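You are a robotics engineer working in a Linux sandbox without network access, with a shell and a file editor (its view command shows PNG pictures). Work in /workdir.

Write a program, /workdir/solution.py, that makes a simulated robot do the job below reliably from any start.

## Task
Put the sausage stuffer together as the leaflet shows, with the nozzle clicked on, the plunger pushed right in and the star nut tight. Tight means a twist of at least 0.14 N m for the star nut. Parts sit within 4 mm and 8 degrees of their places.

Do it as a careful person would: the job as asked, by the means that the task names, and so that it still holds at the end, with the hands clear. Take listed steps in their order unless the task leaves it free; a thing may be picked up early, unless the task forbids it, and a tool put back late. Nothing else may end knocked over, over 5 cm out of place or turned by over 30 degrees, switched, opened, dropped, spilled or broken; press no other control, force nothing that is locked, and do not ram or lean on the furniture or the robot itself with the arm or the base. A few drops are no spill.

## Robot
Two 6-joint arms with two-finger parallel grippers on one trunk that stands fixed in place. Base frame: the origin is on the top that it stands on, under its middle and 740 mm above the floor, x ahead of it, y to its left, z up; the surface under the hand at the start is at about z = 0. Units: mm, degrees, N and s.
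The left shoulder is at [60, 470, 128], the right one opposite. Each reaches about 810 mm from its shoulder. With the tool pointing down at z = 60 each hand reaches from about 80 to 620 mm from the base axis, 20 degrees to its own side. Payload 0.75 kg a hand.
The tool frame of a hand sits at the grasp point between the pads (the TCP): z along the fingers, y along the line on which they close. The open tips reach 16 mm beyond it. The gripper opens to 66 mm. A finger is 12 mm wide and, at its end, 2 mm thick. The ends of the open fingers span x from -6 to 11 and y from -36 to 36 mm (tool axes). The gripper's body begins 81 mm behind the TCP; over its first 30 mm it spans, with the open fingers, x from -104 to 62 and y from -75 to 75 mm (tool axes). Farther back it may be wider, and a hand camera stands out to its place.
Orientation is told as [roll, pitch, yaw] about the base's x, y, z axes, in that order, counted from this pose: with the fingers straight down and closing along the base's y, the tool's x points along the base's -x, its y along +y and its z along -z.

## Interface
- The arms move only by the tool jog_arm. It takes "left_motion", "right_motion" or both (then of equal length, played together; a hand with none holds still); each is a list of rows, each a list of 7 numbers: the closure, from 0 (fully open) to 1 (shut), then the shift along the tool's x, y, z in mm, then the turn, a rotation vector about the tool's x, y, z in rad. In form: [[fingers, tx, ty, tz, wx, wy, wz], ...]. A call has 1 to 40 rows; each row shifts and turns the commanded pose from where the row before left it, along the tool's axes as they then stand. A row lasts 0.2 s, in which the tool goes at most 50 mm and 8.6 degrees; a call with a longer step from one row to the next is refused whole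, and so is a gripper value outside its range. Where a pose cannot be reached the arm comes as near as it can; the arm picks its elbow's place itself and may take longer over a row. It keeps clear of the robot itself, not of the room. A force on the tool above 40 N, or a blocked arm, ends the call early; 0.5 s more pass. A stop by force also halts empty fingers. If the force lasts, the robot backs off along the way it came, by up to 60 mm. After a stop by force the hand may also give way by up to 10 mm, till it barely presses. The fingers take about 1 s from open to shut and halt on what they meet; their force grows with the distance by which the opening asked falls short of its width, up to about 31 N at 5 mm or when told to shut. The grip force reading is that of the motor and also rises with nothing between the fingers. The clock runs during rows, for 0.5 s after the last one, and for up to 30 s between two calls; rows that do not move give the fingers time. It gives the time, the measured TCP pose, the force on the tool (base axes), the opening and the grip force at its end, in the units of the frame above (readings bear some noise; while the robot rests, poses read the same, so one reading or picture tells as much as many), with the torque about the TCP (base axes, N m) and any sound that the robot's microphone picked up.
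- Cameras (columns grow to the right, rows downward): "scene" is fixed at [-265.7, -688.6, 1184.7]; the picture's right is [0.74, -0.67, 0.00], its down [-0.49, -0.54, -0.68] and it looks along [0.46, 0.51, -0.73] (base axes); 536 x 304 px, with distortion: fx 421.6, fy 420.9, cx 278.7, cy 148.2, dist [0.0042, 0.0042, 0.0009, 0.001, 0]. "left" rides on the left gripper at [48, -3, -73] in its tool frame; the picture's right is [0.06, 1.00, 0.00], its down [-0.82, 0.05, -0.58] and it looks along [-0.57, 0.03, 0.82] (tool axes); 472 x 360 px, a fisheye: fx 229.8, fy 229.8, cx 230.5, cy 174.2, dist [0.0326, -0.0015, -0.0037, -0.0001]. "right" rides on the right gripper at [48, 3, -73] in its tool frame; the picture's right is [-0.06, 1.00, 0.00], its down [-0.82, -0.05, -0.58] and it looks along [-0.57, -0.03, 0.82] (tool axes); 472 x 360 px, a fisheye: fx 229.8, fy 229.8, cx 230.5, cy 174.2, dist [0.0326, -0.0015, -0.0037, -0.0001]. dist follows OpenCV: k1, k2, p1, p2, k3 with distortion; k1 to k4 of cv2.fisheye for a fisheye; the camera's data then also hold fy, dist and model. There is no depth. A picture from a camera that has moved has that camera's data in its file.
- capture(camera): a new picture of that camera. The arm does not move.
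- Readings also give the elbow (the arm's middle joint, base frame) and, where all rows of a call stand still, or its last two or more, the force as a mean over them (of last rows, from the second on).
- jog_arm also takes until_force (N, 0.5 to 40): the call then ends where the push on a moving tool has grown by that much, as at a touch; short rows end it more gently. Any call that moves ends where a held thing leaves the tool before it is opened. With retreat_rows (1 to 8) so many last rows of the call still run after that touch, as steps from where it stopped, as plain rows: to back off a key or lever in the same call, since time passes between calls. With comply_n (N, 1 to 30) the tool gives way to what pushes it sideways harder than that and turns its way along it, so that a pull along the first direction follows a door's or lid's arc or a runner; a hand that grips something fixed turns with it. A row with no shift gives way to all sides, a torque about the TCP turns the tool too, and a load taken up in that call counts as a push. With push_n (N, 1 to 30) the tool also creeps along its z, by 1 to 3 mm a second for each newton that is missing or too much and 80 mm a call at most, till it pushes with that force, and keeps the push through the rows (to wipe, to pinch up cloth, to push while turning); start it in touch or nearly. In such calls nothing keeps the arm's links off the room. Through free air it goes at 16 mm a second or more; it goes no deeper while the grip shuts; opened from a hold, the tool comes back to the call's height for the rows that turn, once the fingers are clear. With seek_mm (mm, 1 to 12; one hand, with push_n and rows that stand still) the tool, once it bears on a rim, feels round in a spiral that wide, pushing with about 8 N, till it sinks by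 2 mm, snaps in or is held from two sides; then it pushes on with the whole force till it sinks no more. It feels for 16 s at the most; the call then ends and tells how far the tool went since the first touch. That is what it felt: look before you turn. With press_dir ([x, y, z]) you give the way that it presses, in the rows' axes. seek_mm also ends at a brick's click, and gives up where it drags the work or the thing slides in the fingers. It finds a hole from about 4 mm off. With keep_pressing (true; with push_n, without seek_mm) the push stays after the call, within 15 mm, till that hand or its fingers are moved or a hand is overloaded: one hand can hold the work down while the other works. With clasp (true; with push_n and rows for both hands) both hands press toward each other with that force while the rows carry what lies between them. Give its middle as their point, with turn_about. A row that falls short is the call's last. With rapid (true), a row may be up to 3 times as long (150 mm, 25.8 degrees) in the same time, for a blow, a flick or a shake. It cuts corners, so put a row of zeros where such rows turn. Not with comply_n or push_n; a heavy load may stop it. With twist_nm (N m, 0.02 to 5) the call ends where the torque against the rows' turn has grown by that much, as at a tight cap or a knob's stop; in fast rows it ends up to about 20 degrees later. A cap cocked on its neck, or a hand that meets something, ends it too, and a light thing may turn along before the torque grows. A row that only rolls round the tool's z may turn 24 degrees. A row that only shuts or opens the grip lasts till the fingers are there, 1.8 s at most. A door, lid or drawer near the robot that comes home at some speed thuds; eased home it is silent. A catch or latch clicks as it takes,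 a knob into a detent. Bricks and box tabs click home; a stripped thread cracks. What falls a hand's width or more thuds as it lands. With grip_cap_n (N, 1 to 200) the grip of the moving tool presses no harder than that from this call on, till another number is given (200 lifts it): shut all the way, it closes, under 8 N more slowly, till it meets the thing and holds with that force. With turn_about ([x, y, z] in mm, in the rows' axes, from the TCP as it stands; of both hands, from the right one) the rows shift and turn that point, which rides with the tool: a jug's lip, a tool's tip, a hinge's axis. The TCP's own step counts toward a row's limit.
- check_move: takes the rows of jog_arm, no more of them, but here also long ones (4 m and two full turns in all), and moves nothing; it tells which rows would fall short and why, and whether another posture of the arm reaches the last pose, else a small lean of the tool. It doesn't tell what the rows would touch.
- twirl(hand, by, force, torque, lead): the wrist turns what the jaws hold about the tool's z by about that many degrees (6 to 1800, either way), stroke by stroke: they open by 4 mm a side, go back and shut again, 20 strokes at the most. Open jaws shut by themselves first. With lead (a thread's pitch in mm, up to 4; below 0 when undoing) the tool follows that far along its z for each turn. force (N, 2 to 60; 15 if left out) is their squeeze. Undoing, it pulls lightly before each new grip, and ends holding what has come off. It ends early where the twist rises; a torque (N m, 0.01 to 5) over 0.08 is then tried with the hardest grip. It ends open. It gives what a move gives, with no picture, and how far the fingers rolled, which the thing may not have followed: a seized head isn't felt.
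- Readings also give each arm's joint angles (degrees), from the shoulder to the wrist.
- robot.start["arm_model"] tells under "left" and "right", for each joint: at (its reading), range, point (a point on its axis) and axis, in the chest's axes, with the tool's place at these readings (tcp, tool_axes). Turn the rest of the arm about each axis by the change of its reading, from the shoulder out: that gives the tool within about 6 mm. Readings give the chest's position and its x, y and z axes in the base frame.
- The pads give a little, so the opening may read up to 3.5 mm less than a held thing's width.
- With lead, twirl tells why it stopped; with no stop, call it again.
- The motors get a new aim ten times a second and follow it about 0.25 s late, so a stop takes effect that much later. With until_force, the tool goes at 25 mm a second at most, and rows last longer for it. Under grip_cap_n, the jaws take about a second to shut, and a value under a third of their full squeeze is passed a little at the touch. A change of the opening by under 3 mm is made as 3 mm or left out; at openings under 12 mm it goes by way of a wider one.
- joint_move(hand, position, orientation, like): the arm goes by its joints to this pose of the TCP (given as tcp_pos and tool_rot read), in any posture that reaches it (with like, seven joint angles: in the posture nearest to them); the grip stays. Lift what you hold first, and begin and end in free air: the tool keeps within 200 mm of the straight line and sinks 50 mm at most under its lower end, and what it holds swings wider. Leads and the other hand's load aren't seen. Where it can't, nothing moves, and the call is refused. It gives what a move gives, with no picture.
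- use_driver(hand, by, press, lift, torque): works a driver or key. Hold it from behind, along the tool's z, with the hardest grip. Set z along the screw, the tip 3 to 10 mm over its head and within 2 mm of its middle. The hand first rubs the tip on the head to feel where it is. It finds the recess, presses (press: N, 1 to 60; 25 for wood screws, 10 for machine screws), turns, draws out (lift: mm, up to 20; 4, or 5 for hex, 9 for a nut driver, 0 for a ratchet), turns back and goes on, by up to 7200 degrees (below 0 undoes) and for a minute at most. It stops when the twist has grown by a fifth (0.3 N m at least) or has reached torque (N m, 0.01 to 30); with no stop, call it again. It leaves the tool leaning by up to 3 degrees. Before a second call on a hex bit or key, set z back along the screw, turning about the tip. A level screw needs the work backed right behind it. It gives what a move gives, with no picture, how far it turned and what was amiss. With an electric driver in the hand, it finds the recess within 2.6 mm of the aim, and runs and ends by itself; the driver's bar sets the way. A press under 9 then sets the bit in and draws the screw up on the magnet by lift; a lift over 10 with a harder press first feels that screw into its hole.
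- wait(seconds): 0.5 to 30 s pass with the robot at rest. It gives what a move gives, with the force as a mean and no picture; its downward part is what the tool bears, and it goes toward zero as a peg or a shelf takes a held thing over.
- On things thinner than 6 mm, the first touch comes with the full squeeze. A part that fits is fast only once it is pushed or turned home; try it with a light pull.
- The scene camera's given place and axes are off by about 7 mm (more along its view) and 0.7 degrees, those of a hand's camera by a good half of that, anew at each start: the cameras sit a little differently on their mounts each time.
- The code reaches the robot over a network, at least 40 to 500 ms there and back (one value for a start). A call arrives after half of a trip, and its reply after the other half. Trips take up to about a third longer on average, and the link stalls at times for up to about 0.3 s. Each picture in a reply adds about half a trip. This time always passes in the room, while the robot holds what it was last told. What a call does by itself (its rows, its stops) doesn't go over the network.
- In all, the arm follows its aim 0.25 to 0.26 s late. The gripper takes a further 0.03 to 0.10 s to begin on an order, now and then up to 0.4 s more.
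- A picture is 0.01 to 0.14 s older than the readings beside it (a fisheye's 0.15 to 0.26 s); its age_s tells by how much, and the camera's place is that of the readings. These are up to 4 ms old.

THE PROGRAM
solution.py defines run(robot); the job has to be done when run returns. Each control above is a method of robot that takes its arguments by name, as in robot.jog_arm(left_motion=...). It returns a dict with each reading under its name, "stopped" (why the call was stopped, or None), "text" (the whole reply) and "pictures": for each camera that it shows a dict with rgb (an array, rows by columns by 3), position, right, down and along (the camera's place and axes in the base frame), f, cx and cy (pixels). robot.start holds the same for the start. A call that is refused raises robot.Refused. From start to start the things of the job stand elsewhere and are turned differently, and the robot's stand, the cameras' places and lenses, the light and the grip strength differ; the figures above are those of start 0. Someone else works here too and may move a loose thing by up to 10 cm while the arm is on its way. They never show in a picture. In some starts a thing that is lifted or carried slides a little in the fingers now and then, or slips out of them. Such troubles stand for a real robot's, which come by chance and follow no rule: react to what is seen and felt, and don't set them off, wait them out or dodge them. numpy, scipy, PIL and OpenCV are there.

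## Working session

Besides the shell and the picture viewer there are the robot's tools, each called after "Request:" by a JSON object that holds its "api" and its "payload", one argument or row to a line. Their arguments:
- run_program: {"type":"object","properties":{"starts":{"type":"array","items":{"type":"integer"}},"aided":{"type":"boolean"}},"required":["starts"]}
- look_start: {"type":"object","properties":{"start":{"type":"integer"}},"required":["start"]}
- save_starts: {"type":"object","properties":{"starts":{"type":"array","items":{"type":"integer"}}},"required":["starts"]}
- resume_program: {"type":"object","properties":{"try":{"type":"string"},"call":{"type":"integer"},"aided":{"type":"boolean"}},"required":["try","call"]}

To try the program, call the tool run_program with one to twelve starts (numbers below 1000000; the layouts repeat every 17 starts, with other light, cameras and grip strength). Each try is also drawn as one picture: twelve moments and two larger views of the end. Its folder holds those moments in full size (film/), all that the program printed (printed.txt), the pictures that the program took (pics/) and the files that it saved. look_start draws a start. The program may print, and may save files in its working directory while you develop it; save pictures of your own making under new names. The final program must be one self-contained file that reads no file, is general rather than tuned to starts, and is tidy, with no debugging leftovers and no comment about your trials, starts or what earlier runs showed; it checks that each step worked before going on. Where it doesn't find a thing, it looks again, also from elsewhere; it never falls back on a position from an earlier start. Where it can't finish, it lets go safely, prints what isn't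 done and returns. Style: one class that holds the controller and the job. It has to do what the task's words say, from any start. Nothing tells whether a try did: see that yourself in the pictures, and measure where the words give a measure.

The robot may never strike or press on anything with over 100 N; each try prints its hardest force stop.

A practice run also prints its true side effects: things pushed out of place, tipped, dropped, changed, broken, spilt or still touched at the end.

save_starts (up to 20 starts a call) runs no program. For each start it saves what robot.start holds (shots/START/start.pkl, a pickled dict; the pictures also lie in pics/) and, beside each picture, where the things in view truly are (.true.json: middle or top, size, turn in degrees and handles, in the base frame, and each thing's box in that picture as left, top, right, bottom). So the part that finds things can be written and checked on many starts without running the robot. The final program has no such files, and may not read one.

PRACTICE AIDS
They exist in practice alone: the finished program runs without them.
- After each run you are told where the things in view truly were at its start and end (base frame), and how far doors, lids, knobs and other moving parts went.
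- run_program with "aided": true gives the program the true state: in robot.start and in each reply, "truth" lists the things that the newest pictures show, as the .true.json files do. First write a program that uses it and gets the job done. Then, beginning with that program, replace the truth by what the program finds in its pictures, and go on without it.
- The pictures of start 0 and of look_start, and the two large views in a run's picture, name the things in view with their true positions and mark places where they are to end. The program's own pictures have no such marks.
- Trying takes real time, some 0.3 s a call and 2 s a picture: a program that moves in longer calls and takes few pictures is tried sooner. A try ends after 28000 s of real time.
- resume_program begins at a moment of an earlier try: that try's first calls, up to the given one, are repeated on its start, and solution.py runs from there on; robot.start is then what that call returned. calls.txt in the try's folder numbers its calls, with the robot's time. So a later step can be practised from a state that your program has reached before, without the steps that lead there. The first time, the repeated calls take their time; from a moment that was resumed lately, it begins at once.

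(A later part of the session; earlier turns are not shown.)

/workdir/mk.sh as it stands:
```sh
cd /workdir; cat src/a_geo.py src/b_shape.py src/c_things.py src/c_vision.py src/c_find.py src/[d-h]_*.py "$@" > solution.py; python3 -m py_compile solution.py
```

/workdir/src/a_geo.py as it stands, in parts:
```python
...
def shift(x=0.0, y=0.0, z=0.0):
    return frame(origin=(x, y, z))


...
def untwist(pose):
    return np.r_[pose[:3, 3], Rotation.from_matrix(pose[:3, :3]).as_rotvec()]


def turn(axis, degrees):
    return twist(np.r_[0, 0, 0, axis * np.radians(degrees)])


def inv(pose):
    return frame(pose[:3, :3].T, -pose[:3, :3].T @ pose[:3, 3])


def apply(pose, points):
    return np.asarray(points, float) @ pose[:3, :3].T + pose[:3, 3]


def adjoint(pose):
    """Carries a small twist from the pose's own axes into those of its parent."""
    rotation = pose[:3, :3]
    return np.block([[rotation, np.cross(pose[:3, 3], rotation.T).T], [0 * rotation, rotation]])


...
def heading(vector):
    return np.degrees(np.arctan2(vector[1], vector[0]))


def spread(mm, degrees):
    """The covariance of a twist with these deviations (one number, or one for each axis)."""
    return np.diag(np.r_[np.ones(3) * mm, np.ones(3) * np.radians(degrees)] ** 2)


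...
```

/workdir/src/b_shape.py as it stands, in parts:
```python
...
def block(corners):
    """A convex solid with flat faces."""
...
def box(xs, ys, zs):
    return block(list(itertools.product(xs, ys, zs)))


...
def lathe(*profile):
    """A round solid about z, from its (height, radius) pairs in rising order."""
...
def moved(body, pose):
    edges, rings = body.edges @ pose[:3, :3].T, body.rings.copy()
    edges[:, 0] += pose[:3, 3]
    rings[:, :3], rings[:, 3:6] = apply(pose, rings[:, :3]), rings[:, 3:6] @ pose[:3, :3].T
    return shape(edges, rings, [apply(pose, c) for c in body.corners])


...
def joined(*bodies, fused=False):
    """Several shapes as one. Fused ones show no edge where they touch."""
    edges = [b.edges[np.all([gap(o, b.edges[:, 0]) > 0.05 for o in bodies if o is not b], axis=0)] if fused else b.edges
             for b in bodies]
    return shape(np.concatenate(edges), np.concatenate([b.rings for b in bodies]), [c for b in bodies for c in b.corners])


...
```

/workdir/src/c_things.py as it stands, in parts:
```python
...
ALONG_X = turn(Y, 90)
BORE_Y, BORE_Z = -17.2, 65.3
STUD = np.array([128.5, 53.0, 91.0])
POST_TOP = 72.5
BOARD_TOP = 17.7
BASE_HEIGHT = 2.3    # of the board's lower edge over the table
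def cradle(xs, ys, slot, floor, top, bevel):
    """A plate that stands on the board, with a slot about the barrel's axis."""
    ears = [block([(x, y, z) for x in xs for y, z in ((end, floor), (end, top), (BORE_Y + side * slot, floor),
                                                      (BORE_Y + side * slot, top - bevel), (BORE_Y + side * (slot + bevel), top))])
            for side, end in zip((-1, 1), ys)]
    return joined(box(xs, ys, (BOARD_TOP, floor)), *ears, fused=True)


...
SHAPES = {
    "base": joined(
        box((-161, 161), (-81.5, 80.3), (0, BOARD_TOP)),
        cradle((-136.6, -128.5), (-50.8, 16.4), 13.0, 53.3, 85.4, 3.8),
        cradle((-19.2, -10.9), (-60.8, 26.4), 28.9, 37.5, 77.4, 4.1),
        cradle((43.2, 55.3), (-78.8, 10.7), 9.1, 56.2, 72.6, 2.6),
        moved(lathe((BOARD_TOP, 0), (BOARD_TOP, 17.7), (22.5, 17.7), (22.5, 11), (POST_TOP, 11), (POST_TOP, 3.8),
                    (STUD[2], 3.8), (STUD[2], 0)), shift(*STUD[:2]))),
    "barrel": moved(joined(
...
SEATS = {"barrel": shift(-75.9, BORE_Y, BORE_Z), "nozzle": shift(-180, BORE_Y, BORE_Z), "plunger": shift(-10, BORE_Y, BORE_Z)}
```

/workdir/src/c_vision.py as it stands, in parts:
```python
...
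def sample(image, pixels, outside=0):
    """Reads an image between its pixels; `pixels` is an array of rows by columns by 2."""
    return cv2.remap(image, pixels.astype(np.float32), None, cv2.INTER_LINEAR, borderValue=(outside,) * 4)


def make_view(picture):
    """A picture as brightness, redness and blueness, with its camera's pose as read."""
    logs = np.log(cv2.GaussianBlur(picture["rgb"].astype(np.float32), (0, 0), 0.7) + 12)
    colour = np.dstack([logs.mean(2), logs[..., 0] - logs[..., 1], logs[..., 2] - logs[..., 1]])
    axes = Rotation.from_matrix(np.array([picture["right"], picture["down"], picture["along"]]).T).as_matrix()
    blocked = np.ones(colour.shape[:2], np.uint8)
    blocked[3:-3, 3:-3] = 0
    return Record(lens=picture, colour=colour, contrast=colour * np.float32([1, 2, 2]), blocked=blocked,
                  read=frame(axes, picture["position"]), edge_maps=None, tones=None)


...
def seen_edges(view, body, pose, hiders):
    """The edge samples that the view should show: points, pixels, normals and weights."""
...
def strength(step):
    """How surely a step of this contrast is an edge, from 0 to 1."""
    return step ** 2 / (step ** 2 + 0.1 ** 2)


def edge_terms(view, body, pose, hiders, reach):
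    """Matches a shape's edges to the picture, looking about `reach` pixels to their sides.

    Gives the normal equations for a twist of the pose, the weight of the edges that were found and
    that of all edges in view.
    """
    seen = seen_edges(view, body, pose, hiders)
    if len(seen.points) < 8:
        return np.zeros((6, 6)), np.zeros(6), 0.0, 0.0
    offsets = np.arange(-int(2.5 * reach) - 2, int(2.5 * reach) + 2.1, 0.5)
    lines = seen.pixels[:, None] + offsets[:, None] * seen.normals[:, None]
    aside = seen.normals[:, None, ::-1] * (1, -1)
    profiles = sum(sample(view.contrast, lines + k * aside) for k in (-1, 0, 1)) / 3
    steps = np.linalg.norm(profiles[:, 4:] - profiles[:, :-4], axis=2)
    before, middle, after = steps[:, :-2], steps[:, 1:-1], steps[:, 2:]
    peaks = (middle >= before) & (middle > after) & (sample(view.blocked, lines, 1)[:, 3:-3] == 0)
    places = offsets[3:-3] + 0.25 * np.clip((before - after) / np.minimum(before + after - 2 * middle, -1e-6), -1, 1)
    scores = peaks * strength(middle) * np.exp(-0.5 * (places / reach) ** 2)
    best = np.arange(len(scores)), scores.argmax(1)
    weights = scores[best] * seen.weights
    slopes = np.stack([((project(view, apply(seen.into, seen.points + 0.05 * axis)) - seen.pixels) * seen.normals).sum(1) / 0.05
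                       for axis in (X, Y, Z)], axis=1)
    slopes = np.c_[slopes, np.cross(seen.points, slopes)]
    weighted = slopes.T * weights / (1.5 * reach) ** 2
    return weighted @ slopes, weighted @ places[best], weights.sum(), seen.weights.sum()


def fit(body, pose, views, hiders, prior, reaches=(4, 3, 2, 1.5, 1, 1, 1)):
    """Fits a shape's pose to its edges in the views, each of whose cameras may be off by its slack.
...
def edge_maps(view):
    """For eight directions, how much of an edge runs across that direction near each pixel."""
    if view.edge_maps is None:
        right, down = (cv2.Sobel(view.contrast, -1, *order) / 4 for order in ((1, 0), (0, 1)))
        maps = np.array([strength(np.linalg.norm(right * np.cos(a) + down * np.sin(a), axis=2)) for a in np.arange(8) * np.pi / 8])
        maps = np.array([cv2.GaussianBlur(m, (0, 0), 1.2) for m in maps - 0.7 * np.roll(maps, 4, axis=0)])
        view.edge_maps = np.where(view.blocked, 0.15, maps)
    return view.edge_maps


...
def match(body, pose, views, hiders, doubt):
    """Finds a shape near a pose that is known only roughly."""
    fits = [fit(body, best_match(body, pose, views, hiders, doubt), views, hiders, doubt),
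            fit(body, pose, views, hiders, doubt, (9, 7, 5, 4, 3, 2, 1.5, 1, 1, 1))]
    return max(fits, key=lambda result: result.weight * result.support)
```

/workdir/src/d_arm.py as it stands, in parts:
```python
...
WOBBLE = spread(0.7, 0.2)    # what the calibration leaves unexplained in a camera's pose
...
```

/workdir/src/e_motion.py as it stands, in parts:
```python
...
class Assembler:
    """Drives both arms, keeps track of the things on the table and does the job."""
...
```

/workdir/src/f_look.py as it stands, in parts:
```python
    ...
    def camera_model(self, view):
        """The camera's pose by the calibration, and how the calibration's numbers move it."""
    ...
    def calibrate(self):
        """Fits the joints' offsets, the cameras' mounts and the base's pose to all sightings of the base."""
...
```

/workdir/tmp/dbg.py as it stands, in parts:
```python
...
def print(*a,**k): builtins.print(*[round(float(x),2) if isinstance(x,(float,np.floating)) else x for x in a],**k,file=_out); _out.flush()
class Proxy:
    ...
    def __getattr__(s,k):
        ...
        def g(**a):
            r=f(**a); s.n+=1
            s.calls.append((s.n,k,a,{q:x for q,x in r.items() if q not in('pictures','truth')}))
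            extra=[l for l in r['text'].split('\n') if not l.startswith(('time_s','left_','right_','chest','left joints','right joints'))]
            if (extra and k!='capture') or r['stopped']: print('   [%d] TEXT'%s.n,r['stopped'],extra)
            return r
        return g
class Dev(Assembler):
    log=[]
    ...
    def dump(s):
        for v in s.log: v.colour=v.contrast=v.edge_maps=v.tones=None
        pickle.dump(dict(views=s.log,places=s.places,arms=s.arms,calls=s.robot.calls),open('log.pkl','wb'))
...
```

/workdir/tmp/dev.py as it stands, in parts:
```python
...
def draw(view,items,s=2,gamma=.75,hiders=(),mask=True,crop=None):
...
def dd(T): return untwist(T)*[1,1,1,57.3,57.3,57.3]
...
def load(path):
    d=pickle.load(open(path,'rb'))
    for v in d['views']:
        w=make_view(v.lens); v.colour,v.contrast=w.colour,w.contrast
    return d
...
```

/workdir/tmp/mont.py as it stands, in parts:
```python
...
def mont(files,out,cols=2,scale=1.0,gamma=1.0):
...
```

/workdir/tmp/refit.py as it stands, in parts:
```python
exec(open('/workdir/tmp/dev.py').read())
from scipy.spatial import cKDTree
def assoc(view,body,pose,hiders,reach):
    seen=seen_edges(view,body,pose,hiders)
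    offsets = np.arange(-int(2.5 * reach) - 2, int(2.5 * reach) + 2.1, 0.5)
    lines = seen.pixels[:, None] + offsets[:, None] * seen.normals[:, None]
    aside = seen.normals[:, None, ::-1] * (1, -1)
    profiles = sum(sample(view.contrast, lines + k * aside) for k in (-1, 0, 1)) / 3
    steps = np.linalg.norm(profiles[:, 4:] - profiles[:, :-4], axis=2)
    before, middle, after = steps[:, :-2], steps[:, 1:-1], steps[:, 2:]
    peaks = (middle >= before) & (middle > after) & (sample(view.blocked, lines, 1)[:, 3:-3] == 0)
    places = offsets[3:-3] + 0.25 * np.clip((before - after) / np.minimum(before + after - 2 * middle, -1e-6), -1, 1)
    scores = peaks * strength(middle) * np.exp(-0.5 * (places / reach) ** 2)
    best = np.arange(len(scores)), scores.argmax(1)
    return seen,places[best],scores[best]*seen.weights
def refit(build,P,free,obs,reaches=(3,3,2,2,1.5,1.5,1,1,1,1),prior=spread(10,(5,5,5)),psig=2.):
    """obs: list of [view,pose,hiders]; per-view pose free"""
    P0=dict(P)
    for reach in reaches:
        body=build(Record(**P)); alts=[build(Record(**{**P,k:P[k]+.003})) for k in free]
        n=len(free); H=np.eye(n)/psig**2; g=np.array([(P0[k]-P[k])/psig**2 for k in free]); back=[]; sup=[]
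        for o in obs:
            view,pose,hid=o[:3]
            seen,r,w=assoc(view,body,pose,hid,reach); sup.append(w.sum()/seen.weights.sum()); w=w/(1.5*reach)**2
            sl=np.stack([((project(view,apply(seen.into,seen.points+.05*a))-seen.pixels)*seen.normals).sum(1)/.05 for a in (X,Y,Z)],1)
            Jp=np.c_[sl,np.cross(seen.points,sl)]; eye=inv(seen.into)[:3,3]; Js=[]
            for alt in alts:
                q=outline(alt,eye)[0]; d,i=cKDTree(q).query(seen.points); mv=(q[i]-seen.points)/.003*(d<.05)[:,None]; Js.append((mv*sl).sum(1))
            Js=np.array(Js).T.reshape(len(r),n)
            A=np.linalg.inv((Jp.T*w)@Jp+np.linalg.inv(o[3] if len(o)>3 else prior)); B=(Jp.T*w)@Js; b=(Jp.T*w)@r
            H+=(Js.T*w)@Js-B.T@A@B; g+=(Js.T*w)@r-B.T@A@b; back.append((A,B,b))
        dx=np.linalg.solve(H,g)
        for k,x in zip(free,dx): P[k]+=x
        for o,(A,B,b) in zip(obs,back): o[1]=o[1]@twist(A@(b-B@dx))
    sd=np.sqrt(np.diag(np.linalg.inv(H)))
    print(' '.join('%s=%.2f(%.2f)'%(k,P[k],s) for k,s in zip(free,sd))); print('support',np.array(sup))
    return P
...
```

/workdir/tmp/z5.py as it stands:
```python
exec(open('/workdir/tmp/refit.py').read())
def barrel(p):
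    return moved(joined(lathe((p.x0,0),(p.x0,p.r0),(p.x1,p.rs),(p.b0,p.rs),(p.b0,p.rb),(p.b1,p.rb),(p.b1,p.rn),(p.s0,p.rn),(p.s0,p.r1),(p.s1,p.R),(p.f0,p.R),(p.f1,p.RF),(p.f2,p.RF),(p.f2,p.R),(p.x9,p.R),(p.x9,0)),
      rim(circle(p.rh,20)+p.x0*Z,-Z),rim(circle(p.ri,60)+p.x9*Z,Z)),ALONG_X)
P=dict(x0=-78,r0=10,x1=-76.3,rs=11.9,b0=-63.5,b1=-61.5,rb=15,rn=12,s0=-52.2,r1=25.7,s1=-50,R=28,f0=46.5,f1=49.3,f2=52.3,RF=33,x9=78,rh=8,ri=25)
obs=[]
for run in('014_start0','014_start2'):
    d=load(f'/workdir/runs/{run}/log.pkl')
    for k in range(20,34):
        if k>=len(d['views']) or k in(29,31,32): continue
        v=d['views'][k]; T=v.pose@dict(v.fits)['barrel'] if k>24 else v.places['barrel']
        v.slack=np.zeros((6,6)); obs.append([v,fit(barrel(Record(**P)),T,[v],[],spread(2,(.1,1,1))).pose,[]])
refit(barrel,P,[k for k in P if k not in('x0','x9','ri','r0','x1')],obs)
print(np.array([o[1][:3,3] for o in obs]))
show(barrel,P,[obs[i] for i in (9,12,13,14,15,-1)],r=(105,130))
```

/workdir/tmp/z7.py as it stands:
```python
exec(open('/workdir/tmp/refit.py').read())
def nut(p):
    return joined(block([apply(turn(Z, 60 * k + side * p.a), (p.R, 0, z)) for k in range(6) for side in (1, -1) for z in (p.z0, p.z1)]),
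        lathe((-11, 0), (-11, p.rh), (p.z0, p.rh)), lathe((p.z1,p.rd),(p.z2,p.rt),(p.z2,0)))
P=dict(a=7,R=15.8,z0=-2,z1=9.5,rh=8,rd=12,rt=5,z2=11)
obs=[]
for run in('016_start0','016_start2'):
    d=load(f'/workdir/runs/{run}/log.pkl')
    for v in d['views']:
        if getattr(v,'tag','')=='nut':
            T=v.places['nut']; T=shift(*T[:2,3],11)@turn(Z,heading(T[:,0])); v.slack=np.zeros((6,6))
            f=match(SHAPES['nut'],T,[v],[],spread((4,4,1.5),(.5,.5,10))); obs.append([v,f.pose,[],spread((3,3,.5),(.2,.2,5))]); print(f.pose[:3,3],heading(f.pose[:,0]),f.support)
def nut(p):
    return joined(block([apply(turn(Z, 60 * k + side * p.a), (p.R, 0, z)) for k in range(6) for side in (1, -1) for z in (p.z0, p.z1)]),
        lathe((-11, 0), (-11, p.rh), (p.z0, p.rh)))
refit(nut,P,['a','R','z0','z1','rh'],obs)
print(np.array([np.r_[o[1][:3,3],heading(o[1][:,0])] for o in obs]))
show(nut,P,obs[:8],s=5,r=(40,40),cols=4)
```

View /workdir/tmp/a.png

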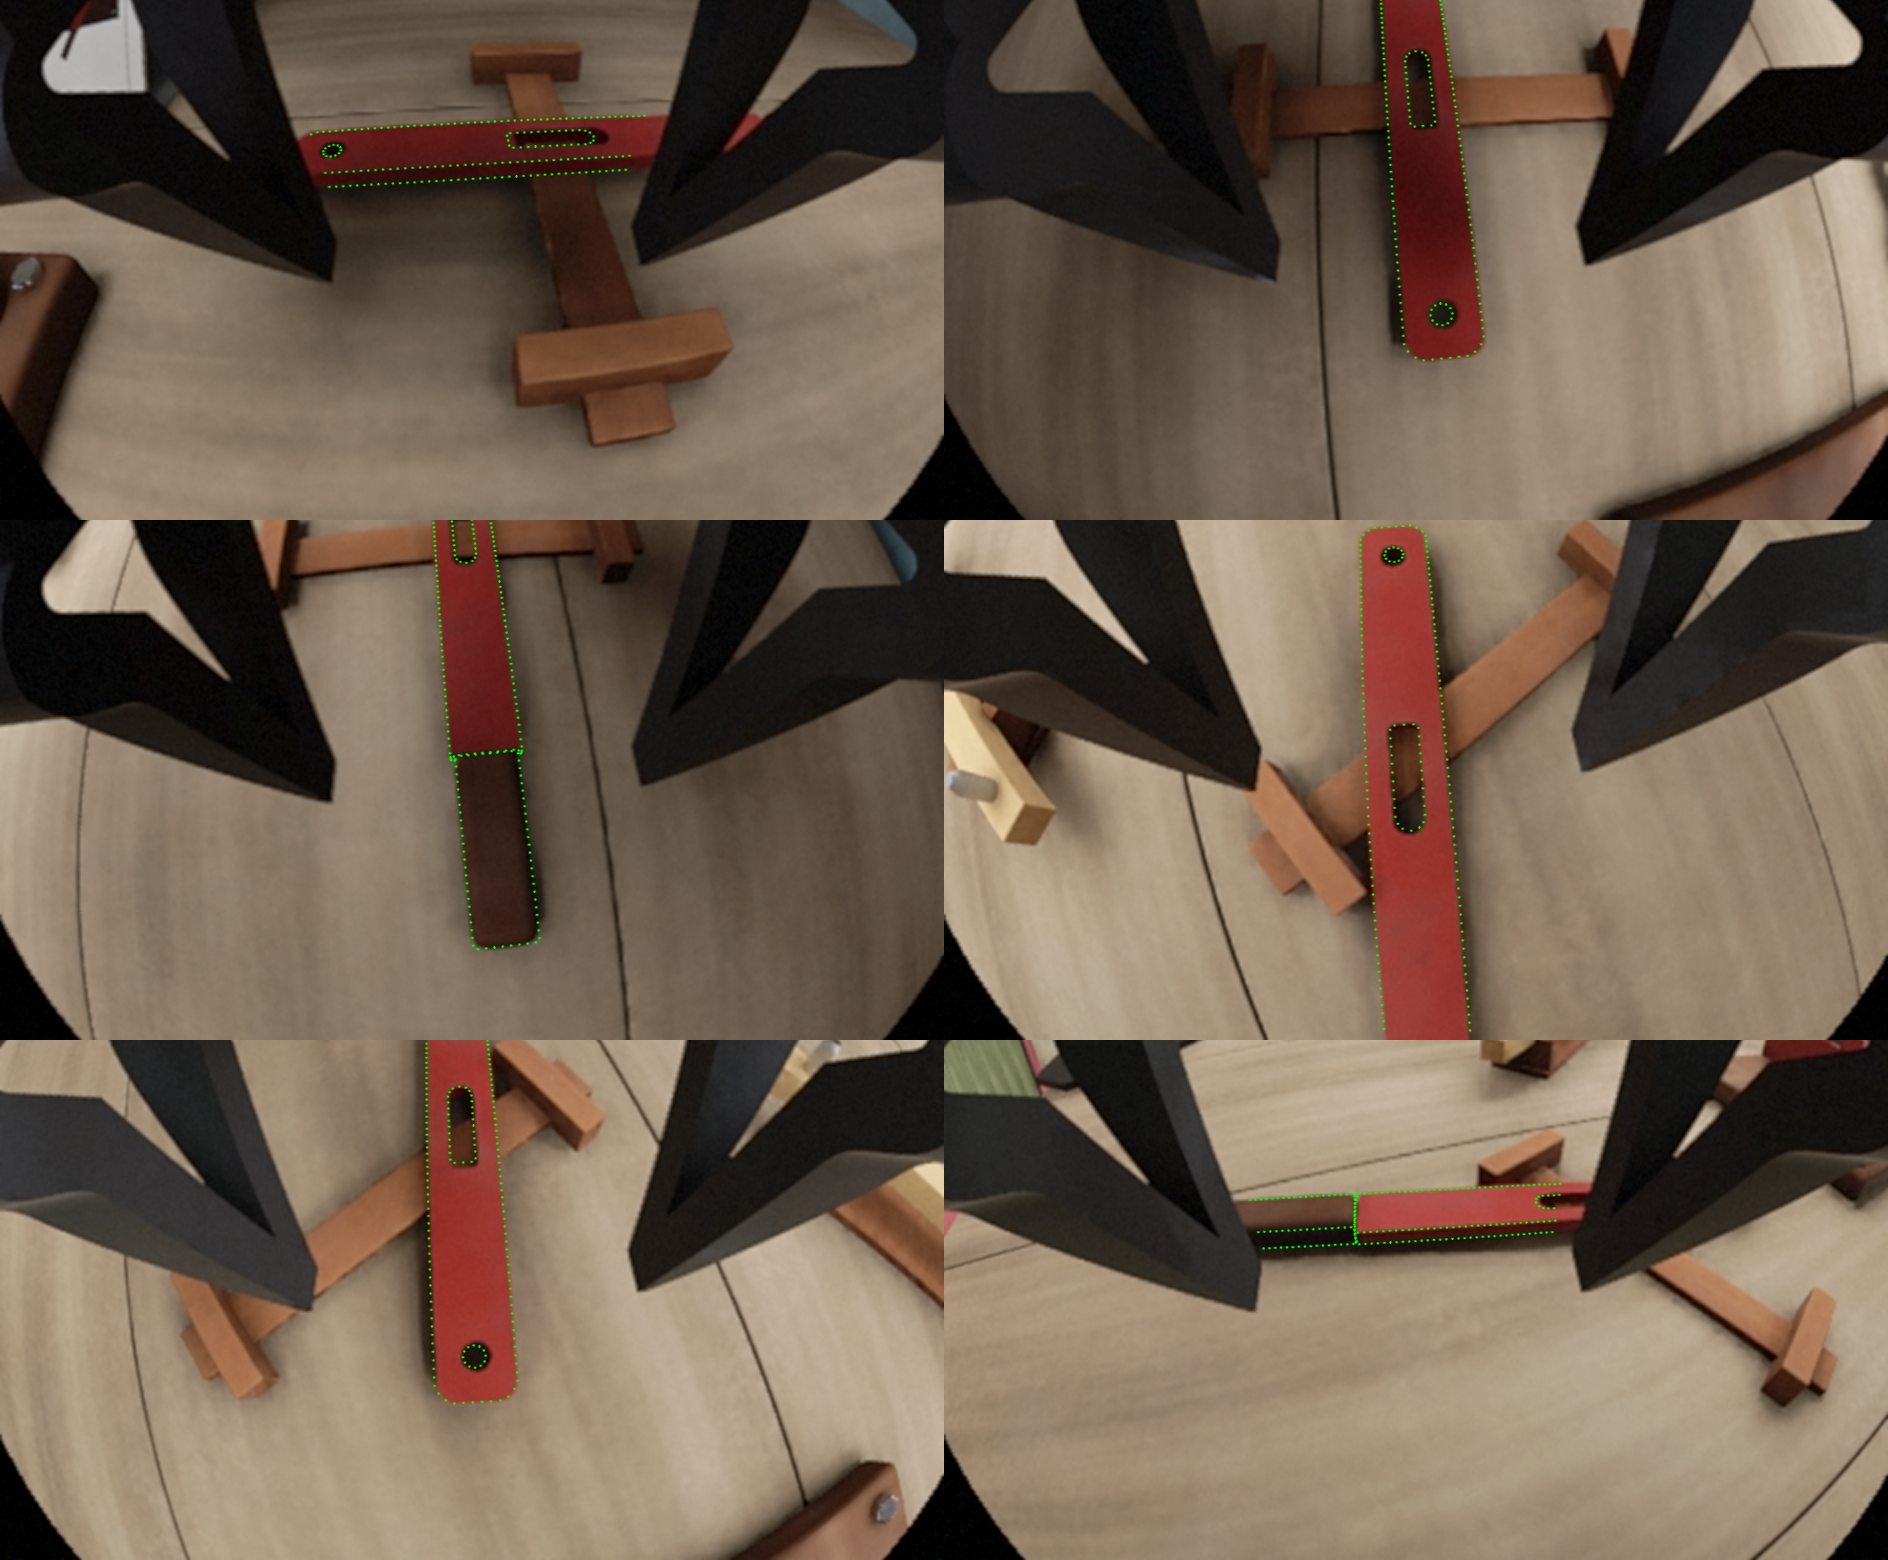

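```bash
cd /workdir; cat > tmp/z9.py <<'E'
exec(open('/workdir/tmp/refit.py').read())
import sys
G=float(sys.argv[1]); SG=float(sys.argv[2])
_mv=make_view
def make_view(picture):
    v=_mv(picture)
    if G>0:
        rgb=cv2.GaussianBlur(picture["rgb"].astype(np.float32),(0,0),0.7)+12
        p=rgb**G/G
        v.contrast=np.dstack([p.mean(2),2*(p[...,0]-p[...,1]),2*(p[...,2]-p[...,1])])
        v.contrast/=cv2.GaussianBlur(p.mean(2)*G,(0,0),SG)[...,None]
    return v
exec(open('/workdir/tmp/z8.py').read().split('\n',1)[1].split('body=lever')[0])
E
for g in "1 6" "1 15" "2 15"; do echo G $g; python3 tmp/z9.py $g; done
```

```text
G 1 6
c=3.87(0.42) x1=60.43(0.60) t=3.04(0.10) x2=124.72(0.82) hw=10.67(0.12) hz0=-4.64(0.59) hz1=4.01(0.41) r=4.31(0.15) h=-110.77(0.30) s0=-47.84(0.38) s1=-14.65(0.45) sw=4.62(0.09)
support [0.96 0.92 0.92 0.89 0.91 0.96 0.91 0.93 0.89]
[[  41.    566.38 -309.93   10.64  -90.8    -0.19   -0.93]
 [  42.    565.83 -310.86   10.64  -90.82    0.04    0.57]
 [  44.    567.88 -308.9    10.    -90.25   -0.54    0.  ]
 [  45.    568.18 -306.55    8.07  -90.04   -0.38    0.34]
 [  46.    570.33 -308.1     5.95  -90.43   -0.05    0.78]
 [  41.    454.11 -232.7    12.52 -105.87    0.53   -0.  ]
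 [  43.    455.62 -230.07    6.54 -105.05    0.48   -1.97]
 [  44.    452.86 -229.72    7.47 -105.86   -0.3    -1.54]
 [  45.    453.97 -230.64    7.16 -105.9    -0.55   -0.66]]
G 1 15
c=3.85(0.42) x1=60.20(0.60) t=3.02(0.10) x2=124.45(0.82) hw=10.73(0.12) hz0=-4.98(0.61) hz1=4.04(0.42) r=4.42(0.14) h=-110.66(0.29) s0=-47.96(0.38) s1=-14.63(0.44) sw=4.70(0.09)
support [0.97 0.92 0.93 0.89 0.9  0.97 0.91 0.94 0.89]
[[  41.    566.36 -310.02   10.77  -90.81   -0.26   -0.49]
 [  42.    565.36 -310.85   11.08  -90.84    0.06    0.66]
 [  44.    567.79 -308.85   10.21  -90.25   -0.57   -1.36]
 [  45.    568.17 -306.8     8.4   -90.03   -0.4     0.85]
 [  46.    570.13 -308.37    6.22  -89.35   -0.94    1.37]
 [  41.    454.1  -232.69   12.23 -105.86    0.33   -0.  ]
 [  43.    454.73 -230.03    5.85 -106.41   -0.64   -0.72]
 [  44.    452.91 -229.72    7.51 -105.83   -0.22   -0.04]
 [  45.    453.89 -230.87    7.4  -105.88   -0.57   -0.67]]
G 2 15
c=3.76(0.42) x1=60.04(0.59) t=3.08(0.11) x2=124.62(0.82) hw=10.89(0.12) hz0=-5.16(0.65) hz1=4.00(0.43) r=4.89(0.14) h=-110.25(0.29) s0=-47.96(0.38) s1=-13.83(0.44) sw=5.00(0.09)
support [0.95 0.92 0.9  0.86 0.86 0.97 0.85 0.92 0.87]
[[  41.    566.1  -309.66   10.68  -90.86   -0.51   -0.75]
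 [  42.    564.81 -310.51   11.64  -90.82   -0.06    0.92]
 [  44.    567.49 -308.42   10.46  -90.27   -0.72   -1.44]
 [  45.    567.89 -306.82    9.    -89.94   -0.4     0.25]
 [  46.    568.76 -307.98    7.7   -89.84   -0.55    1.68]
 [  41.    454.2  -232.16   10.45 -105.82   -0.47    1.51]
 [  43.    454.73 -229.76    5.76 -106.36   -0.83   -0.66]
 [  44.    452.83 -229.46    7.07 -105.8     0.03   -0.04]
 [  45.    453.84 -230.8     7.55 -105.81   -0.6    -0.06]]
```

```bash
cd /workdir; cat > tmp/z10.py <<'E'
exec(open('/workdir/tmp/refit.py').read())
import sys
G=float(sys.argv[1]); SG=15
_mv=make_view
def make_view(picture):
    v=_mv(picture)
    if G>0:
        rgb=cv2.GaussianBlur(picture["rgb"].astype(np.float32),(0,0),0.7)+12
        p=rgb**G/G
        v.contrast=np.dstack([p.mean(2),2*(p[...,0]-p[...,1]),2*(p[...,2]-p[...,1])])
        v.contrast/=cv2.GaussianBlur(p.mean(2)*G,(0,0),SG)[...,None]
    return v
def base(p):
    global BORE_Y,BOARD_TOP
    BORE_Y,BOARD_TOP=p.by,p.bt
    return joined(
        box((-161, 161), (p.y0, p.y1), (p.b0, BOARD_TOP)),
        cradle((p.a0,p.a1), (p.by-p.aw,p.by+p.aw), p.as_, p.af, p.at, p.ab),
        cradle((p.c0,p.c1), (p.by-p.cw,p.by+p.cw), p.cs, p.cf, p.ct, p.cb),
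        cradle((p.g0,p.g1), (p.gy0,p.gy1), p.gs, p.gf, p.gt, p.gb),
        moved(lathe((BOARD_TOP, 0), (BOARD_TOP, p.fr), (p.ft, p.fr), (p.ft, p.pr), (p.pt, p.pr), (p.pt, p.sr),
                    (p.st, p.sr), (p.st, 0)), shift(p.sx,p.sy)))
P=dict(by=-17.2,bt=17.7,y0=-81.5,y1=80.3,b0=0,a0=-136.6,a1=-128.5,aw=33.6,as_=13,af=53.3,at=85.4,ab=3.8,c0=-19.2,c1=-10.9,cw=43.6,cs=28.9,cf=37.5,ct=77.4,cb=4.1,
 g0=43.2,g1=55.3,gy0=-78.8,gy1=10.7,gs=9.1,gf=56.2,gt=72.6,gb=2.6,fr=17.7,ft=22.5,pr=11,pt=72.5,sr=3.8,st=91,sx=128.5,sy=53)
obs=[];sets=[]
for run in('016_start0','016_start2','016_start4','013_start9'):
    d=load(f'/workdir/runs/{run}/log.pkl'); S=[]
    for v in d['views'][:15]:
        if hasattr(v,'from_base'): obs.append([v,v.pose@inv(v.from_base),[]]); S.append(obs[-1])
    sets.append((d,S))
refit(base,P,[k for k in P if k not in('b0','y0')],obs,reaches=(2,1.5,1,1,1,1))
B=base(Record(**P))
for d,S in sets:
    a=Assembler(Record(start={})); a.places['base']=d['places']['base']
    for v,T,_ in S:
        v.slack=np.zeros((6,6)); f=fit(B,T,[v],[],spread(5,3),(1.5,1,1)); carry=adjoint(inv(T)@v.pose); I=carry.T@f.information@carry
        a.sightings.append(Record(hand=v.hand,joints=v.joints,read=v.read,from_base=inv(f.pose)@v.pose,certainty=np.linalg.inv(np.eye(6)+I@WOBBLE)@I))
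    a.calibrate(); a.calibrate()
    M=[]
    for v in a.sightings:
        pose,_=a.camera_model(v); M.append(dd(inv(a.places['base'])@pose@inv(v.from_base)))
    print('rms',np.sqrt((np.array(M)**2).mean(0)),a.places['base'][:3,3])
E
for g in 0 1 1.6; do echo G $g; python3 tmp/z10.py $g | grep -v "^support\|^ 0\."; done
```

```text
G 0
by=-17.01(0.07) bt=15.40(0.16) y1=79.86(0.13) a0=-136.53(0.10) a1=-128.47(0.09) aw=33.08(0.08) as_=13.42(0.10) af=50.49(0.26) at=82.31(0.22) ab=3.68(0.18) c0=-19.65(0.09) c1=-11.15(0.09) cw=42.94(0.08) cs=29.27(0.09) cf=34.87(0.20) ct=74.68(0.21) cb=3.70(0.18) g0=42.51(0.10) g1=54.86(0.10) gy0=-78.18(0.09) gy1=10.29(0.15) gs=8.82(0.10) gf=53.89(0.27) gt=70.12(0.19) gb=2.81(0.14) fr=17.80(0.09) ft=20.98(0.27) pr=10.70(0.07) pt=70.17(0.24) sr=2.91(0.11) st=89.19(0.31) sx=127.53(0.09) sy=52.75(0.13)
rms [0.58 0.58 0.68 0.27 0.17 0.11] [436.65  42.62   2.78]
rms [0.83 0.69 0.63 0.17 0.2  0.12] [437.53 142.07   2.85]
rms [1.01 0.45 0.57 0.27 0.25 0.11] [339.4   46.63   2.78]
rms [0.54 0.57 0.52 0.32 0.2  0.07] [443.8   47.68   2.28]
G 1
by=-16.88(0.07) bt=16.58(0.16) y1=80.74(0.13) a0=-136.03(0.10) a1=-128.22(0.09) aw=33.60(0.07) as_=12.88(0.09) af=52.27(0.26) at=84.28(0.22) ab=3.75(0.16) c0=-19.19(0.09) c1=-11.15(0.09) cw=43.51(0.07) cs=28.91(0.09) cf=36.17(0.20) ct=76.10(0.21) cb=3.70(0.18) g0=42.86(0.10) g1=54.81(0.09) gy0=-78.60(0.09) gy1=10.72(0.14) gs=8.85(0.10) gf=55.10(0.27) gt=71.46(0.19) gb=2.96(0.14) fr=17.46(0.09) ft=21.54(0.28) pr=11.34(0.07) pt=71.63(0.25) sr=3.27(0.11) st=90.11(0.32) sx=127.66(0.09) sy=52.97(0.14)
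rms [0.42 0.44 0.48 0.19 0.1  0.08] [436.51  42.65   2.6 ]
rms [0.64 0.53 0.46 0.12 0.13 0.08] [437.87 142.13   2.69]
rms [0.73 0.36 0.41 0.19 0.13 0.07] [340.26  46.87   2.66]
rms [0.52 0.61 0.42 0.24 0.15 0.05] [443.92  47.93   2.11]
G 1.6
by=-16.88(0.07) bt=17.22(0.16) y1=81.39(0.13) a0=-135.78(0.10) a1=-128.09(0.09) aw=33.83(0.07) as_=12.70(0.09) af=53.44(0.25) at=85.49(0.22) ab=3.93(0.16) c0=-18.83(0.09) c1=-11.07(0.09) cw=43.79(0.07) cs=28.73(0.08) cf=37.21(0.20) ct=77.03(0.21) cb=3.80(0.17) g0=43.21(0.10) g1=54.95(0.10) gy0=-78.83(0.09) gy1=10.90(0.14) gs=8.88(0.09) gf=56.05(0.27) gt=72.33(0.19) gb=2.96(0.14) fr=17.25(0.10) ft=22.66(0.28) pr=11.74(0.07) pt=72.54(0.25) sr=3.47(0.11) st=90.74(0.33) sx=127.97(0.09) sy=53.10(0.14)
rms [0.46 0.39 0.45 0.14 0.11 0.05] [436.44  42.65   2.5 ]
rms [0.57 0.44 0.34 0.1  0.11 0.07] [438.38 142.2    2.58]
rms [0.63 0.3  0.4  0.14 0.12 0.06] [340.86  46.88   2.53]
rms [0.6  0.69 0.56 0.2  0.17 0.06] [444.09  48.24   1.98]
```

```bash
cd /workdir; for g in 2 2.4; do echo G $g; python3 tmp/z10.py $g | cut -c1-700; done
```

```text
G 2
by=-16.93(0.07) bt=17.52(0.16) y1=81.64(0.13) a0=-135.64(0.10) a1=-128.03(0.10) aw=33.90(0.07) as_=12.66(0.09) af=54.02(0.26) at=86.06(0.22) ab=4.02(0.16) c0=-18.65(0.09) c1=-11.07(0.09) cw=43.87(0.08) cs=28.67(0.08) cf=37.67(0.20) ct=77.47(0.21) cb=3.85(0.16) g0=43.37(0.10) g1=54.95(0.10) gy0=-78.96(0.09) gy1=10.91(0.15) gs=8.91(0.09) gf=56.44(0.27) gt=72.69(0.20) gb=2.93(0.14) fr=17.22(0.10) ft=23.23(0.27) pr=11.90(0.07) pt=73.02(0.25) sr=3.57(0.11) st=91.09(0.34) sx=128.06(0.09) sy=53.04(0.14)
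support [0.76 0.77 0.79 0.82 0.85 0.78 0.8  0.78 0.81 0.8  0.82 0.77 0.82 0.77 0.8  0.79 0.77 0.82 0.83 0.88 0.82 0.79 0.79 0.81 0.77 0.77 0.8  0.79 0.76 0.78 0.81 0.81 0.79 0.78 0.87 0.78 0.8  0.82 0.79
 0.82 0.79 0.81 0.81 0.79 0.78 0.75 0.77 0.81 0.83 0.87 0.8  0.8  0.78 0.78 0.78 0.81 0.79 0.81 0.75 0.79]
rms [0.5  0.39 0.48 0.13 0.12 0.05] [436.6   42.6    2.47]
rms [0.55 0.42 0.32 0.1  0.11 0.07] [438.62 142.14   2.53]
rms [0.6  0.31 0.41 0.13 0.12 0.06] [341.22  46.95   2.47]
rms [0.63 0.74 0.58 0.18 0.18 0.06] [444.19  48.35   1.94]
G 2.4
by=-16.96(0.07) bt=17.79(0.16) y1=81.80(0.13) a0=-135.52(0.10) a1=-128.00(0.10) aw=33.96(0.07) as_=12.63(0.09) af=54.49(0.26) at=86.53(0.22) ab=4.08(0.16) c0=-18.48(0.10) c1=-11.08(0.10) cw=43.93(0.08) cs=28.63(0.08) cf=38.02(0.21) ct=77.83(0.21) cb=3.89(0.16) g0=43.51(0.10) g1=54.95(0.10) gy0=-79.04(0.09) gy1=10.92(0.15) gs=8.94(0.09) gf=56.73(0.28) gt=73.00(0.20) gb=2.93(0.13) fr=17.19(0.10) ft=23.71(0.27) pr=11.99(0.07) pt=73.43(0.25) sr=3.69(0.11) st=91.33(0.34) sx=128.13(0.09) sy=52.98(0.14)
support [0.74 0.76 0.78 0.81 0.83 0.76 0.77 0.77 0.8  0.79 0.8  0.76 0.8  0.75 0.79 0.78 0.77 0.8  0.82 0.86 0.81 0.77 0.78 0.79 0.75 0.75 0.79 0.78 0.75 0.77 0.79 0.8  0.77 0.77 0.85 0.77 0.78 0.81 0.78
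 0.8  0.77 0.79 0.8  0.77 0.77 0.74 0.76 0.8  0.81 0.86 0.79 0.78 0.77 0.77 0.77 0.79 0.78 0.8  0.74 0.78]
rms [0.52 0.38 0.5  0.13 0.12 0.05] [436.68  42.57   2.44]
rms [0.52 0.42 0.34 0.1  0.12 0.07] [438.74 142.09   2.48]
rms [0.57 0.32 0.43 0.12 0.12 0.06] [341.48  46.99   2.41]
rms [0.66 0.79 0.6  0.17 0.19 0.07] [444.29  48.4    1.9 ]
```

```bash
cd /workdir; python3 - <<'E'
import re
p='src/c_vision.py'; s=open(p).read()
s=s.replace('''    """A picture as brightness, redness and blueness, with its camera's pose as read."""
    logs = np.log(cv2.GaussianBlur(picture["rgb"].astype(np.float32), (0, 0), 0.7) + 12)
    colour = np.dstack([logs.mean(2), logs[..., 0] - logs[..., 1], logs[..., 2] - logs[..., 1]])
''','''    """A picture with its camera's pose as read. Tones are told by ratios (`colour`), edges in linear `light`."""
    rgb = cv2.GaussianBlur(picture["rgb"].astype(np.float32), (0, 0), 0.7) + 12
    colour, light = (np.dstack([image.mean(2), image[..., 0] - image[..., 1], image[..., 2] - image[..., 1]])
                     for image in (np.log(rgb), rgb ** 2))
''')
s=s.replace("contrast=colour * np.float32([1, 2, 2]),","light=light * CHANNEL_WEIGHTS,")
s=s.replace('''pictures

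def project''','''pictures

CHANNEL_WEIGHTS = np.float32([1, 2, 2])    # of brightness, redness and blueness


def project''')
old=s[s.index('def edge_terms'):s.index('    slopes = np.stack')]
new='''def nearest_edges(view, seen, reach):
    """For each expected edge sample, how many pixels to its side the picture has an edge, and how surely."""
    offsets = np.arange(-int(2.5 * reach) - 2, int(2.5 * reach) + 2.1, 0.5)
    lines = seen.pixels[:, None] + offsets[:, None] * seen.normals[:, None]
    aside = seen.normals[:, None, ::-1] * (1, -1)
    profiles = sum(sample(view.light, lines + k * aside) for k in (-1, 0, 1))
    steps = np.linalg.norm(profiles[:, 4:] - profiles[:, :-4], axis=2)
    before, middle, after = steps[:, :-2], steps[:, 1:-1], steps[:, 2:]
    peaks = (middle >= before) & (middle > after) & (sample(view.blocked, lines, 1)[:, 3:-3] == 0)
    places = offsets[3:-3] + 0.25 * np.clip((before - after) / np.minimum(before + after - 2 * middle, -1e-6), -1, 1)
    scores = peaks * strength(middle / (profiles[:, 5:-1, 0] + profiles[:, 1:-5, 0] + 1)) * np.exp(-0.5 * (places / reach) ** 2)
    best = np.arange(len(scores)), scores.argmax(1)
    return places[best], scores[best] * seen.weights


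def edge_terms(view, body, pose, hiders, reach):
    """Matches a shape's edges to the picture, looking about `reach` pixels to their sides.

    Gives the normal equations for a twist of the pose, the weight of the edges that were found and
    that of all edges in view.
    """
    seen = seen_edges(view, body, pose, hiders)
    if len(seen.points) < 8:
        return np.zeros((6, 6)), np.zeros(6), 0.0, 0.0
    places, weights = nearest_edges(view, seen, reach)
'''
s=s.replace(old,new).replace("weighted @ places[best], weights","weighted @ places, weights")
s=s.replace("cv2.Sobel(view.contrast, -1, *order) / 4","cv2.Sobel(view.colour * CHANNEL_WEIGHTS, -1, *order) / 4")
open(p,'w').write(s)
p='tmp/refit.py'; s=open(p).read()
s=s[:s.index('    offsets = np')]+'    return (seen,*nearest_edges(view,seen,reach))\n'+s[s.index('def refit'):]
open(p,'w').write(s)
p='tmp/dev.py'; s=open(p).read(); s=s.replace("v.colour,v.contrast=w.colour,w.contrast","v.colour,v.light=w.colour,w.light"); open(p,'w').write(s)
p='tmp/dbg.py'; s=open(p).read(); s=s.replace("v.colour=v.contrast=","v.colour=v.light="); open(p,'w').write(s)
E
python3 tmp/z10.py 0 | cut -c1-700; python3 tmp/z8.py; python3 tmp/z7.py | tail -12; python3 tmp/z5.py | head -3
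```

```text
by=-16.88(0.07) bt=17.60(0.16) y1=81.73(0.13) a0=-135.57(0.10) a1=-127.97(0.09) aw=33.94(0.07) as_=12.67(0.09) af=54.23(0.25) at=86.18(0.21) ab=3.99(0.16) c0=-18.57(0.09) c1=-10.98(0.09) cw=43.91(0.07) cs=28.72(0.08) cf=37.82(0.20) ct=77.65(0.20) cb=3.87(0.16) g0=43.44(0.10) g1=55.00(0.09) gy0=-78.95(0.09) gy1=11.01(0.14) gs=8.93(0.09) gf=56.73(0.27) gt=72.90(0.19) gb=2.94(0.14) fr=17.26(0.09) ft=23.48(0.27) pr=11.90(0.07) pt=73.09(0.24) sr=3.61(0.11) st=90.99(0.33) sx=128.05(0.09) sy=53.08(0.14)
support [0.8  0.81 0.82 0.86 0.87 0.81 0.84 0.81 0.85 0.85 0.84 0.81 0.85 0.79 0.83 0.82 0.8  0.83 0.86 0.9  0.85 0.82 0.81 0.87 0.82 0.82 0.84 0.85 0.8  0.83 0.83 0.84 0.81 0.8  0.88 0.8  0.82 0.85 0.84
 0.86 0.82 0.85 0.85 0.82 0.8  0.76 0.78 0.82 0.85 0.89 0.82 0.82 0.8  0.82 0.82 0.82 0.83 0.85 0.78 0.82]
rms [0.51 0.4  0.52 0.13 0.13 0.06] [436.27  42.7    2.44]
rms [0.55 0.42 0.34 0.09 0.11 0.07] [438.33 142.07   2.51]
rms [0.61 0.3  0.42 0.12 0.12 0.06] [341.04  47.05   2.45]
rms [0.63 0.75 0.59 0.18 0.18 0.06] [443.99  48.37   1.92]
c=3.76(0.42) x1=59.84(0.57) t=3.05(0.09) x2=124.36(0.78) hw=10.97(0.11) hz0=-5.04(0.44) hz1=4.12(0.33) r=4.88(0.14) h=-110.27(0.29) s0=-48.08(0.37) s1=-13.94(0.43) sw=5.01(0.09)
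support [0.96 0.93 0.91 0.87 0.9  0.97 0.92 0.93 0.9  0.88]
[[  41.    566.1  -309.87   11.21  -90.87   -0.43   -0.14]
 [  42.    565.51 -310.71   11.2   -90.13   -0.59    0.8 ]
 [  44.    567.49 -308.37   10.83  -90.29   -0.89   -0.91]
 [  45.    567.87 -307.06    9.29  -89.91   -0.38    0.85]
 [  46.    568.69 -308.12    7.85  -89.84   -0.6     1.61]
 [  41.    454.09 -232.28   10.86 -105.82   -0.39   -0.  ]
 [  43.    454.56 -229.76    5.76 -106.24   -0.75   -1.19]
 [  44.    452.78 -229.39    7.38 -105.79   -0.11   -1.61]
 [  45.    453.72 -231.07    7.93 -105.8    -0.55   -0.73]
 [  46.    452.24 -230.8     6.19 -105.71   -0.29    0.66]]
a=4.17(0.50) R=16.66(0.11) z0=-2.49(0.60) z1=9.75(0.51) rh=8.49(0.62)
support [0.88 0.66 0.73 0.66 0.69 0.84 0.8  0.81 0.78 0.8 ]
[[446.07 275.46  15.78   3.53]
 [443.5  277.33  14.45   4.46]
 [447.57 277.03  13.3    1.25]
 [443.41 277.33  13.69   7.96]
 [449.87 276.36  15.03   2.87]
 [547.97 392.17  14.68  -9.61]
 [547.99 390.25  14.47  -8.67]
 [548.14 394.95  14.24  -7.29]
 [547.59 392.42  14.36  -9.33]
 [548.78 388.86  11.24 -12.63]]
rs=11.60(0.18) b0=-63.55(0.18) b1=-61.28(0.17) rb=15.00(0.21) rn=11.93(0.07) s0=-51.41(0.16) r1=25.89(0.14) s1=-49.45(0.16) R=27.86(0.06) f0=47.28(0.18) f1=50.09(0.20) f2=53.23(0.25) RF=32.84(0.07) rh=8.93(0.40)
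support [0.66 0.72 0.75 0.67 0.72 0.61 0.66 0.67 0.7  0.68 0.7  0.73 0.7  0.73 0.71 0.68 0.68 0.76 0.75 0.79]
[[271.36 259.11  40.3 ]
```

```bash
cd /workdir; python3 - <<'E'
p='tmp/refit.py'; s=open(p).read()
s=s.replace("    P0=dict(P)\n","    P0=dict(P); anchors={id(o):(o[4] if len(o)>4 else None) for o in obs}\n")
s=s.replace("b=(Jp.T*w)@r\n","b=(Jp.T*w)@r\n            if anchors[id(o)] is not None: b=b-np.linalg.inv(o[3])@untwist(inv(o[4])@pose)\n")
open(p,'w').write(s)
p='src/c_things.py'; s=open(p).read()
s=s.replace("BORE_Y, BORE_Z = -17.2, 65.3","BORE_Y, BORE_Z = -16.9, 65.7").replace("STUD = np.array([128.5, 53.0, 91.0])","STUD = np.array([128.05, 53.05, 91.0])").replace("POST_TOP = 72.5","POST_TOP = 73.1").replace("BOARD_TOP = 17.7","BOARD_TOP = 17.6")
s=s.replace("box((-161, 161), (-81.5, 80.3), (0, BOARD_TOP))","box((-161, 161), (-81.5, 81.7), (0, BOARD_TOP))")
s=s.replace("cradle((-136.6, -128.5), (-50.8, 16.4), 13.0, 53.3, 85.4, 3.8)","cradle((-135.6, -128), (-50.8, 17), 12.7, 54.2, 86.2, 4)")
s=s.replace("cradle((-19.2, -10.9), (-60.8, 26.4), 28.9, 37.5, 77.4, 4.1)","cradle((-18.6, -11), (-60.8, 27), 28.7, 37.8, 77.7, 3.9)")
s=s.replace("cradle((43.2, 55.3), (-78.8, 10.7), 9.1, 56.2, 72.6, 2.6)","cradle((43.4, 55), (-79, 11), 8.9, 56.7, 72.9, 2.9)")
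s=s.replace("(BOARD_TOP, 17.7), (22.5, 17.7), (22.5, 11), (POST_TOP, 11), (POST_TOP, 3.8),","(BOARD_TOP, 17.3), (23.5, 17.3), (23.5, 11.9), (POST_TOP, 11.9), (POST_TOP, 3.7),").replace("(STUD[2], 3.8)","(STUD[2], 3.7)")
open(p,'w').write(s)
E
cat > tmp/z7.py <<'E'
exec(open('/workdir/tmp/refit.py').read())
def nut(p):
    return joined(block([apply(turn(Z, 60 * k + side * p.a), (p.R, 0, z)) for k in range(6) for side in (1, -1) for z in (p.z0, p.z1)]),
        lathe((-11, 0), (-11, p.rh), (p.z0, p.rh)))
P=dict(a=5,R=16.5,z0=-2.5,z1=10,rh=8)
obs=[]
for run in('016_start0','016_start2'):
    d=load(f'/workdir/runs/{run}/log.pkl')
    for v in d['views']:
        if getattr(v,'tag','')=='nut':
            T=v.places['nut']; T=shift(*T[:2,3],11)@turn(Z,heading(T[:,0])); v.slack=np.zeros((6,6))
            f=match(nut(Record(**P)),T,[v],[],spread((4,4,.1),(.1,.1,10))); obs.append([v,f.pose,[],spread((5,5,.5),(.2,.2,5)),f.pose])
refit(nut,P,['a','R','z0','z1','rh'],obs)
print(np.array([np.r_[o[1][:3,3],heading(o[1][:,0])] for o in obs]))
E
python3 tmp/z7.py
cat > tmp/z11.py <<'E'
exec(open('/workdir/tmp/refit.py').read())
def plunger(p):
    return joined(
        moved(lathe((-108, 0), (-108, p.r0), (p.h1, p.R), (p.h2, p.R), (p.h2, 0)), ALONG_X),
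        box((p.h2+.01, p.x9), (-p.w, p.w), (-p.t, p.t)),
        moved(lathe((p.t+.01, p.pr), (p.p1, p.pr), (p.p2, p.pr2), (p.p2, 0)), shift(p.px)))
P=dict(r0=19.5,h1=-103.7,R=23.5,h2=-82,x9=108,w=8.1,t=8,pr=3.8,p1=23,p2=26,pr2=2,px=91.5)
obs=[];B=plunger(Record(**P))
for run in('016_start0','016_start2'):
    d=load(f'/workdir/runs/{run}/log.pkl')
    for v in d['views']:
        v.slack=np.zeros((6,6))
        if getattr(v,'tag','')=='plunger':
            v.slack=spread(2,.5); fb=fit(SHAPES['base'],v.pose@inv(v.from_base),[v],[(SHAPES['barrel'],v.places['barrel'])],spread(3,1)); v.slack=np.zeros((6,6))
            hid=[(SHAPES['base'],fb.pose),(SHAPES['barrel'],fb.pose@SEATS['barrel'])]
            f=match(B,fb.pose@shift(-15,BORE_Y,BORE_Z),[v],hid,spread((4,1,1),(1,.5,.5))); obs.append([v,f.pose,hid]); print(v.n,f.support,dd(inv(fb.pose)@f.pose))
        if v.n in (48,49,50,15,16) and 'plunger' in d['views'][48].places:
            f=match(B,d['views'][48].places['plunger'],[v],[],spread((5,3,3),(1,1,1)))
            if f.support>.7 and f.weight>40: obs.append([v,f.pose,[]]); print(v.n,f.support,f.pose[:3,3])
refit(plunger,P,[k for k in P if k not in('x9',)],obs)
body=plunger(Record(**P))
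mont([draw(o[0],[(body,o[1])],4,crop=(apply(o[1],(85,0,10)),(55,45)),hiders=o[2],mask=False) for o in obs if o[2]],'tmp/a.png',4)
E
python3 tmp/z11.py
```

```text
a=3.04(0.48) R=17.18(0.12) z0=-2.16(0.66) z1=10.37(0.56) rh=8.62(0.67)
support [0.88 0.65 0.75 0.67 0.7  0.83 0.82 0.81 0.77 0.7 ]
[[446.79 275.71  11.02   3.48]
 [448.44 276.55  11.25   1.89]
 [448.87 275.01  11.01   1.28]
 [446.98 276.8   11.11   1.18]
 [445.39 276.17  11.12   2.94]
 [549.69 391.96  11.08  -9.4 ]
 [549.61 392.09  11.07  -8.97]
 [549.32 392.16  11.1   -7.98]
 [549.91 392.16  11.07  -9.67]
 [548.64 389.34  10.48 -13.44]]
15 0.7799901505457156 [ 306.47 -133.02   32.02]
16 0.8593211873921844 [ 305.35 -130.34   28.38]
48 0.8415234903460226 [ 305.71 -130.97   29.22]
49 0.8361036467296793 [ 305.74 -128.96   29.22]
50 0.8014933341351087 [ 306.05 -133.06   30.83]
59 0.8675384917636161 [-17.12 -16.31  63.18  -0.75   0.91  -0.29]
60 0.7225734588247686 [-15.   -15.67  64.72   2.64   0.56   0.26]
61 0.7950916472933193 [-14.73 -17.71  63.91  -1.23   1.07   0.24]
62 0.7276902433421156 [-16.73 -15.64  63.61   0.62   0.12  -0.08]
15 0.8225953303627659 [280.07 -94.5   29.24]
16 0.7201397684937815 [279.2  -97.53  27.73]
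48 0.836522630113713 [278.91 -95.62  29.28]
49 0.8512873085391031 [279.57 -97.11  29.38]
50 0.7897241413752124 [279.99 -98.15  30.38]
59 0.7815132300078772 [-16.93 -16.21  63.8   -0.25   0.44   0.12]
60 0.7077690501164989 [-15.24 -16.84  64.92   0.16   0.36   0.16]
61 0.7765213471344585 [-16.31 -16.65  64.67  -0.15   0.39   0.24]
62 0.7742732333091622 [-16.42 -16.56  64.44  -0.8    0.54   0.65]
r0=19.38(1.62) h1=-104.28(1.04) R=23.57(0.26) h2=-82.12(0.93) w=7.62(0.09) t=7.35(0.18) pr=3.84(0.14) p1=22.37(1.24) p2=25.61(0.53) pr2=2.03(0.14) px=92.80(0.36)
support [0.86 0.88 0.89 0.87 0.87 0.92 0.88 0.89 0.81 0.87 0.81 0.88 0.89 0.87 0.85 0.86 0.87 0.88]
```

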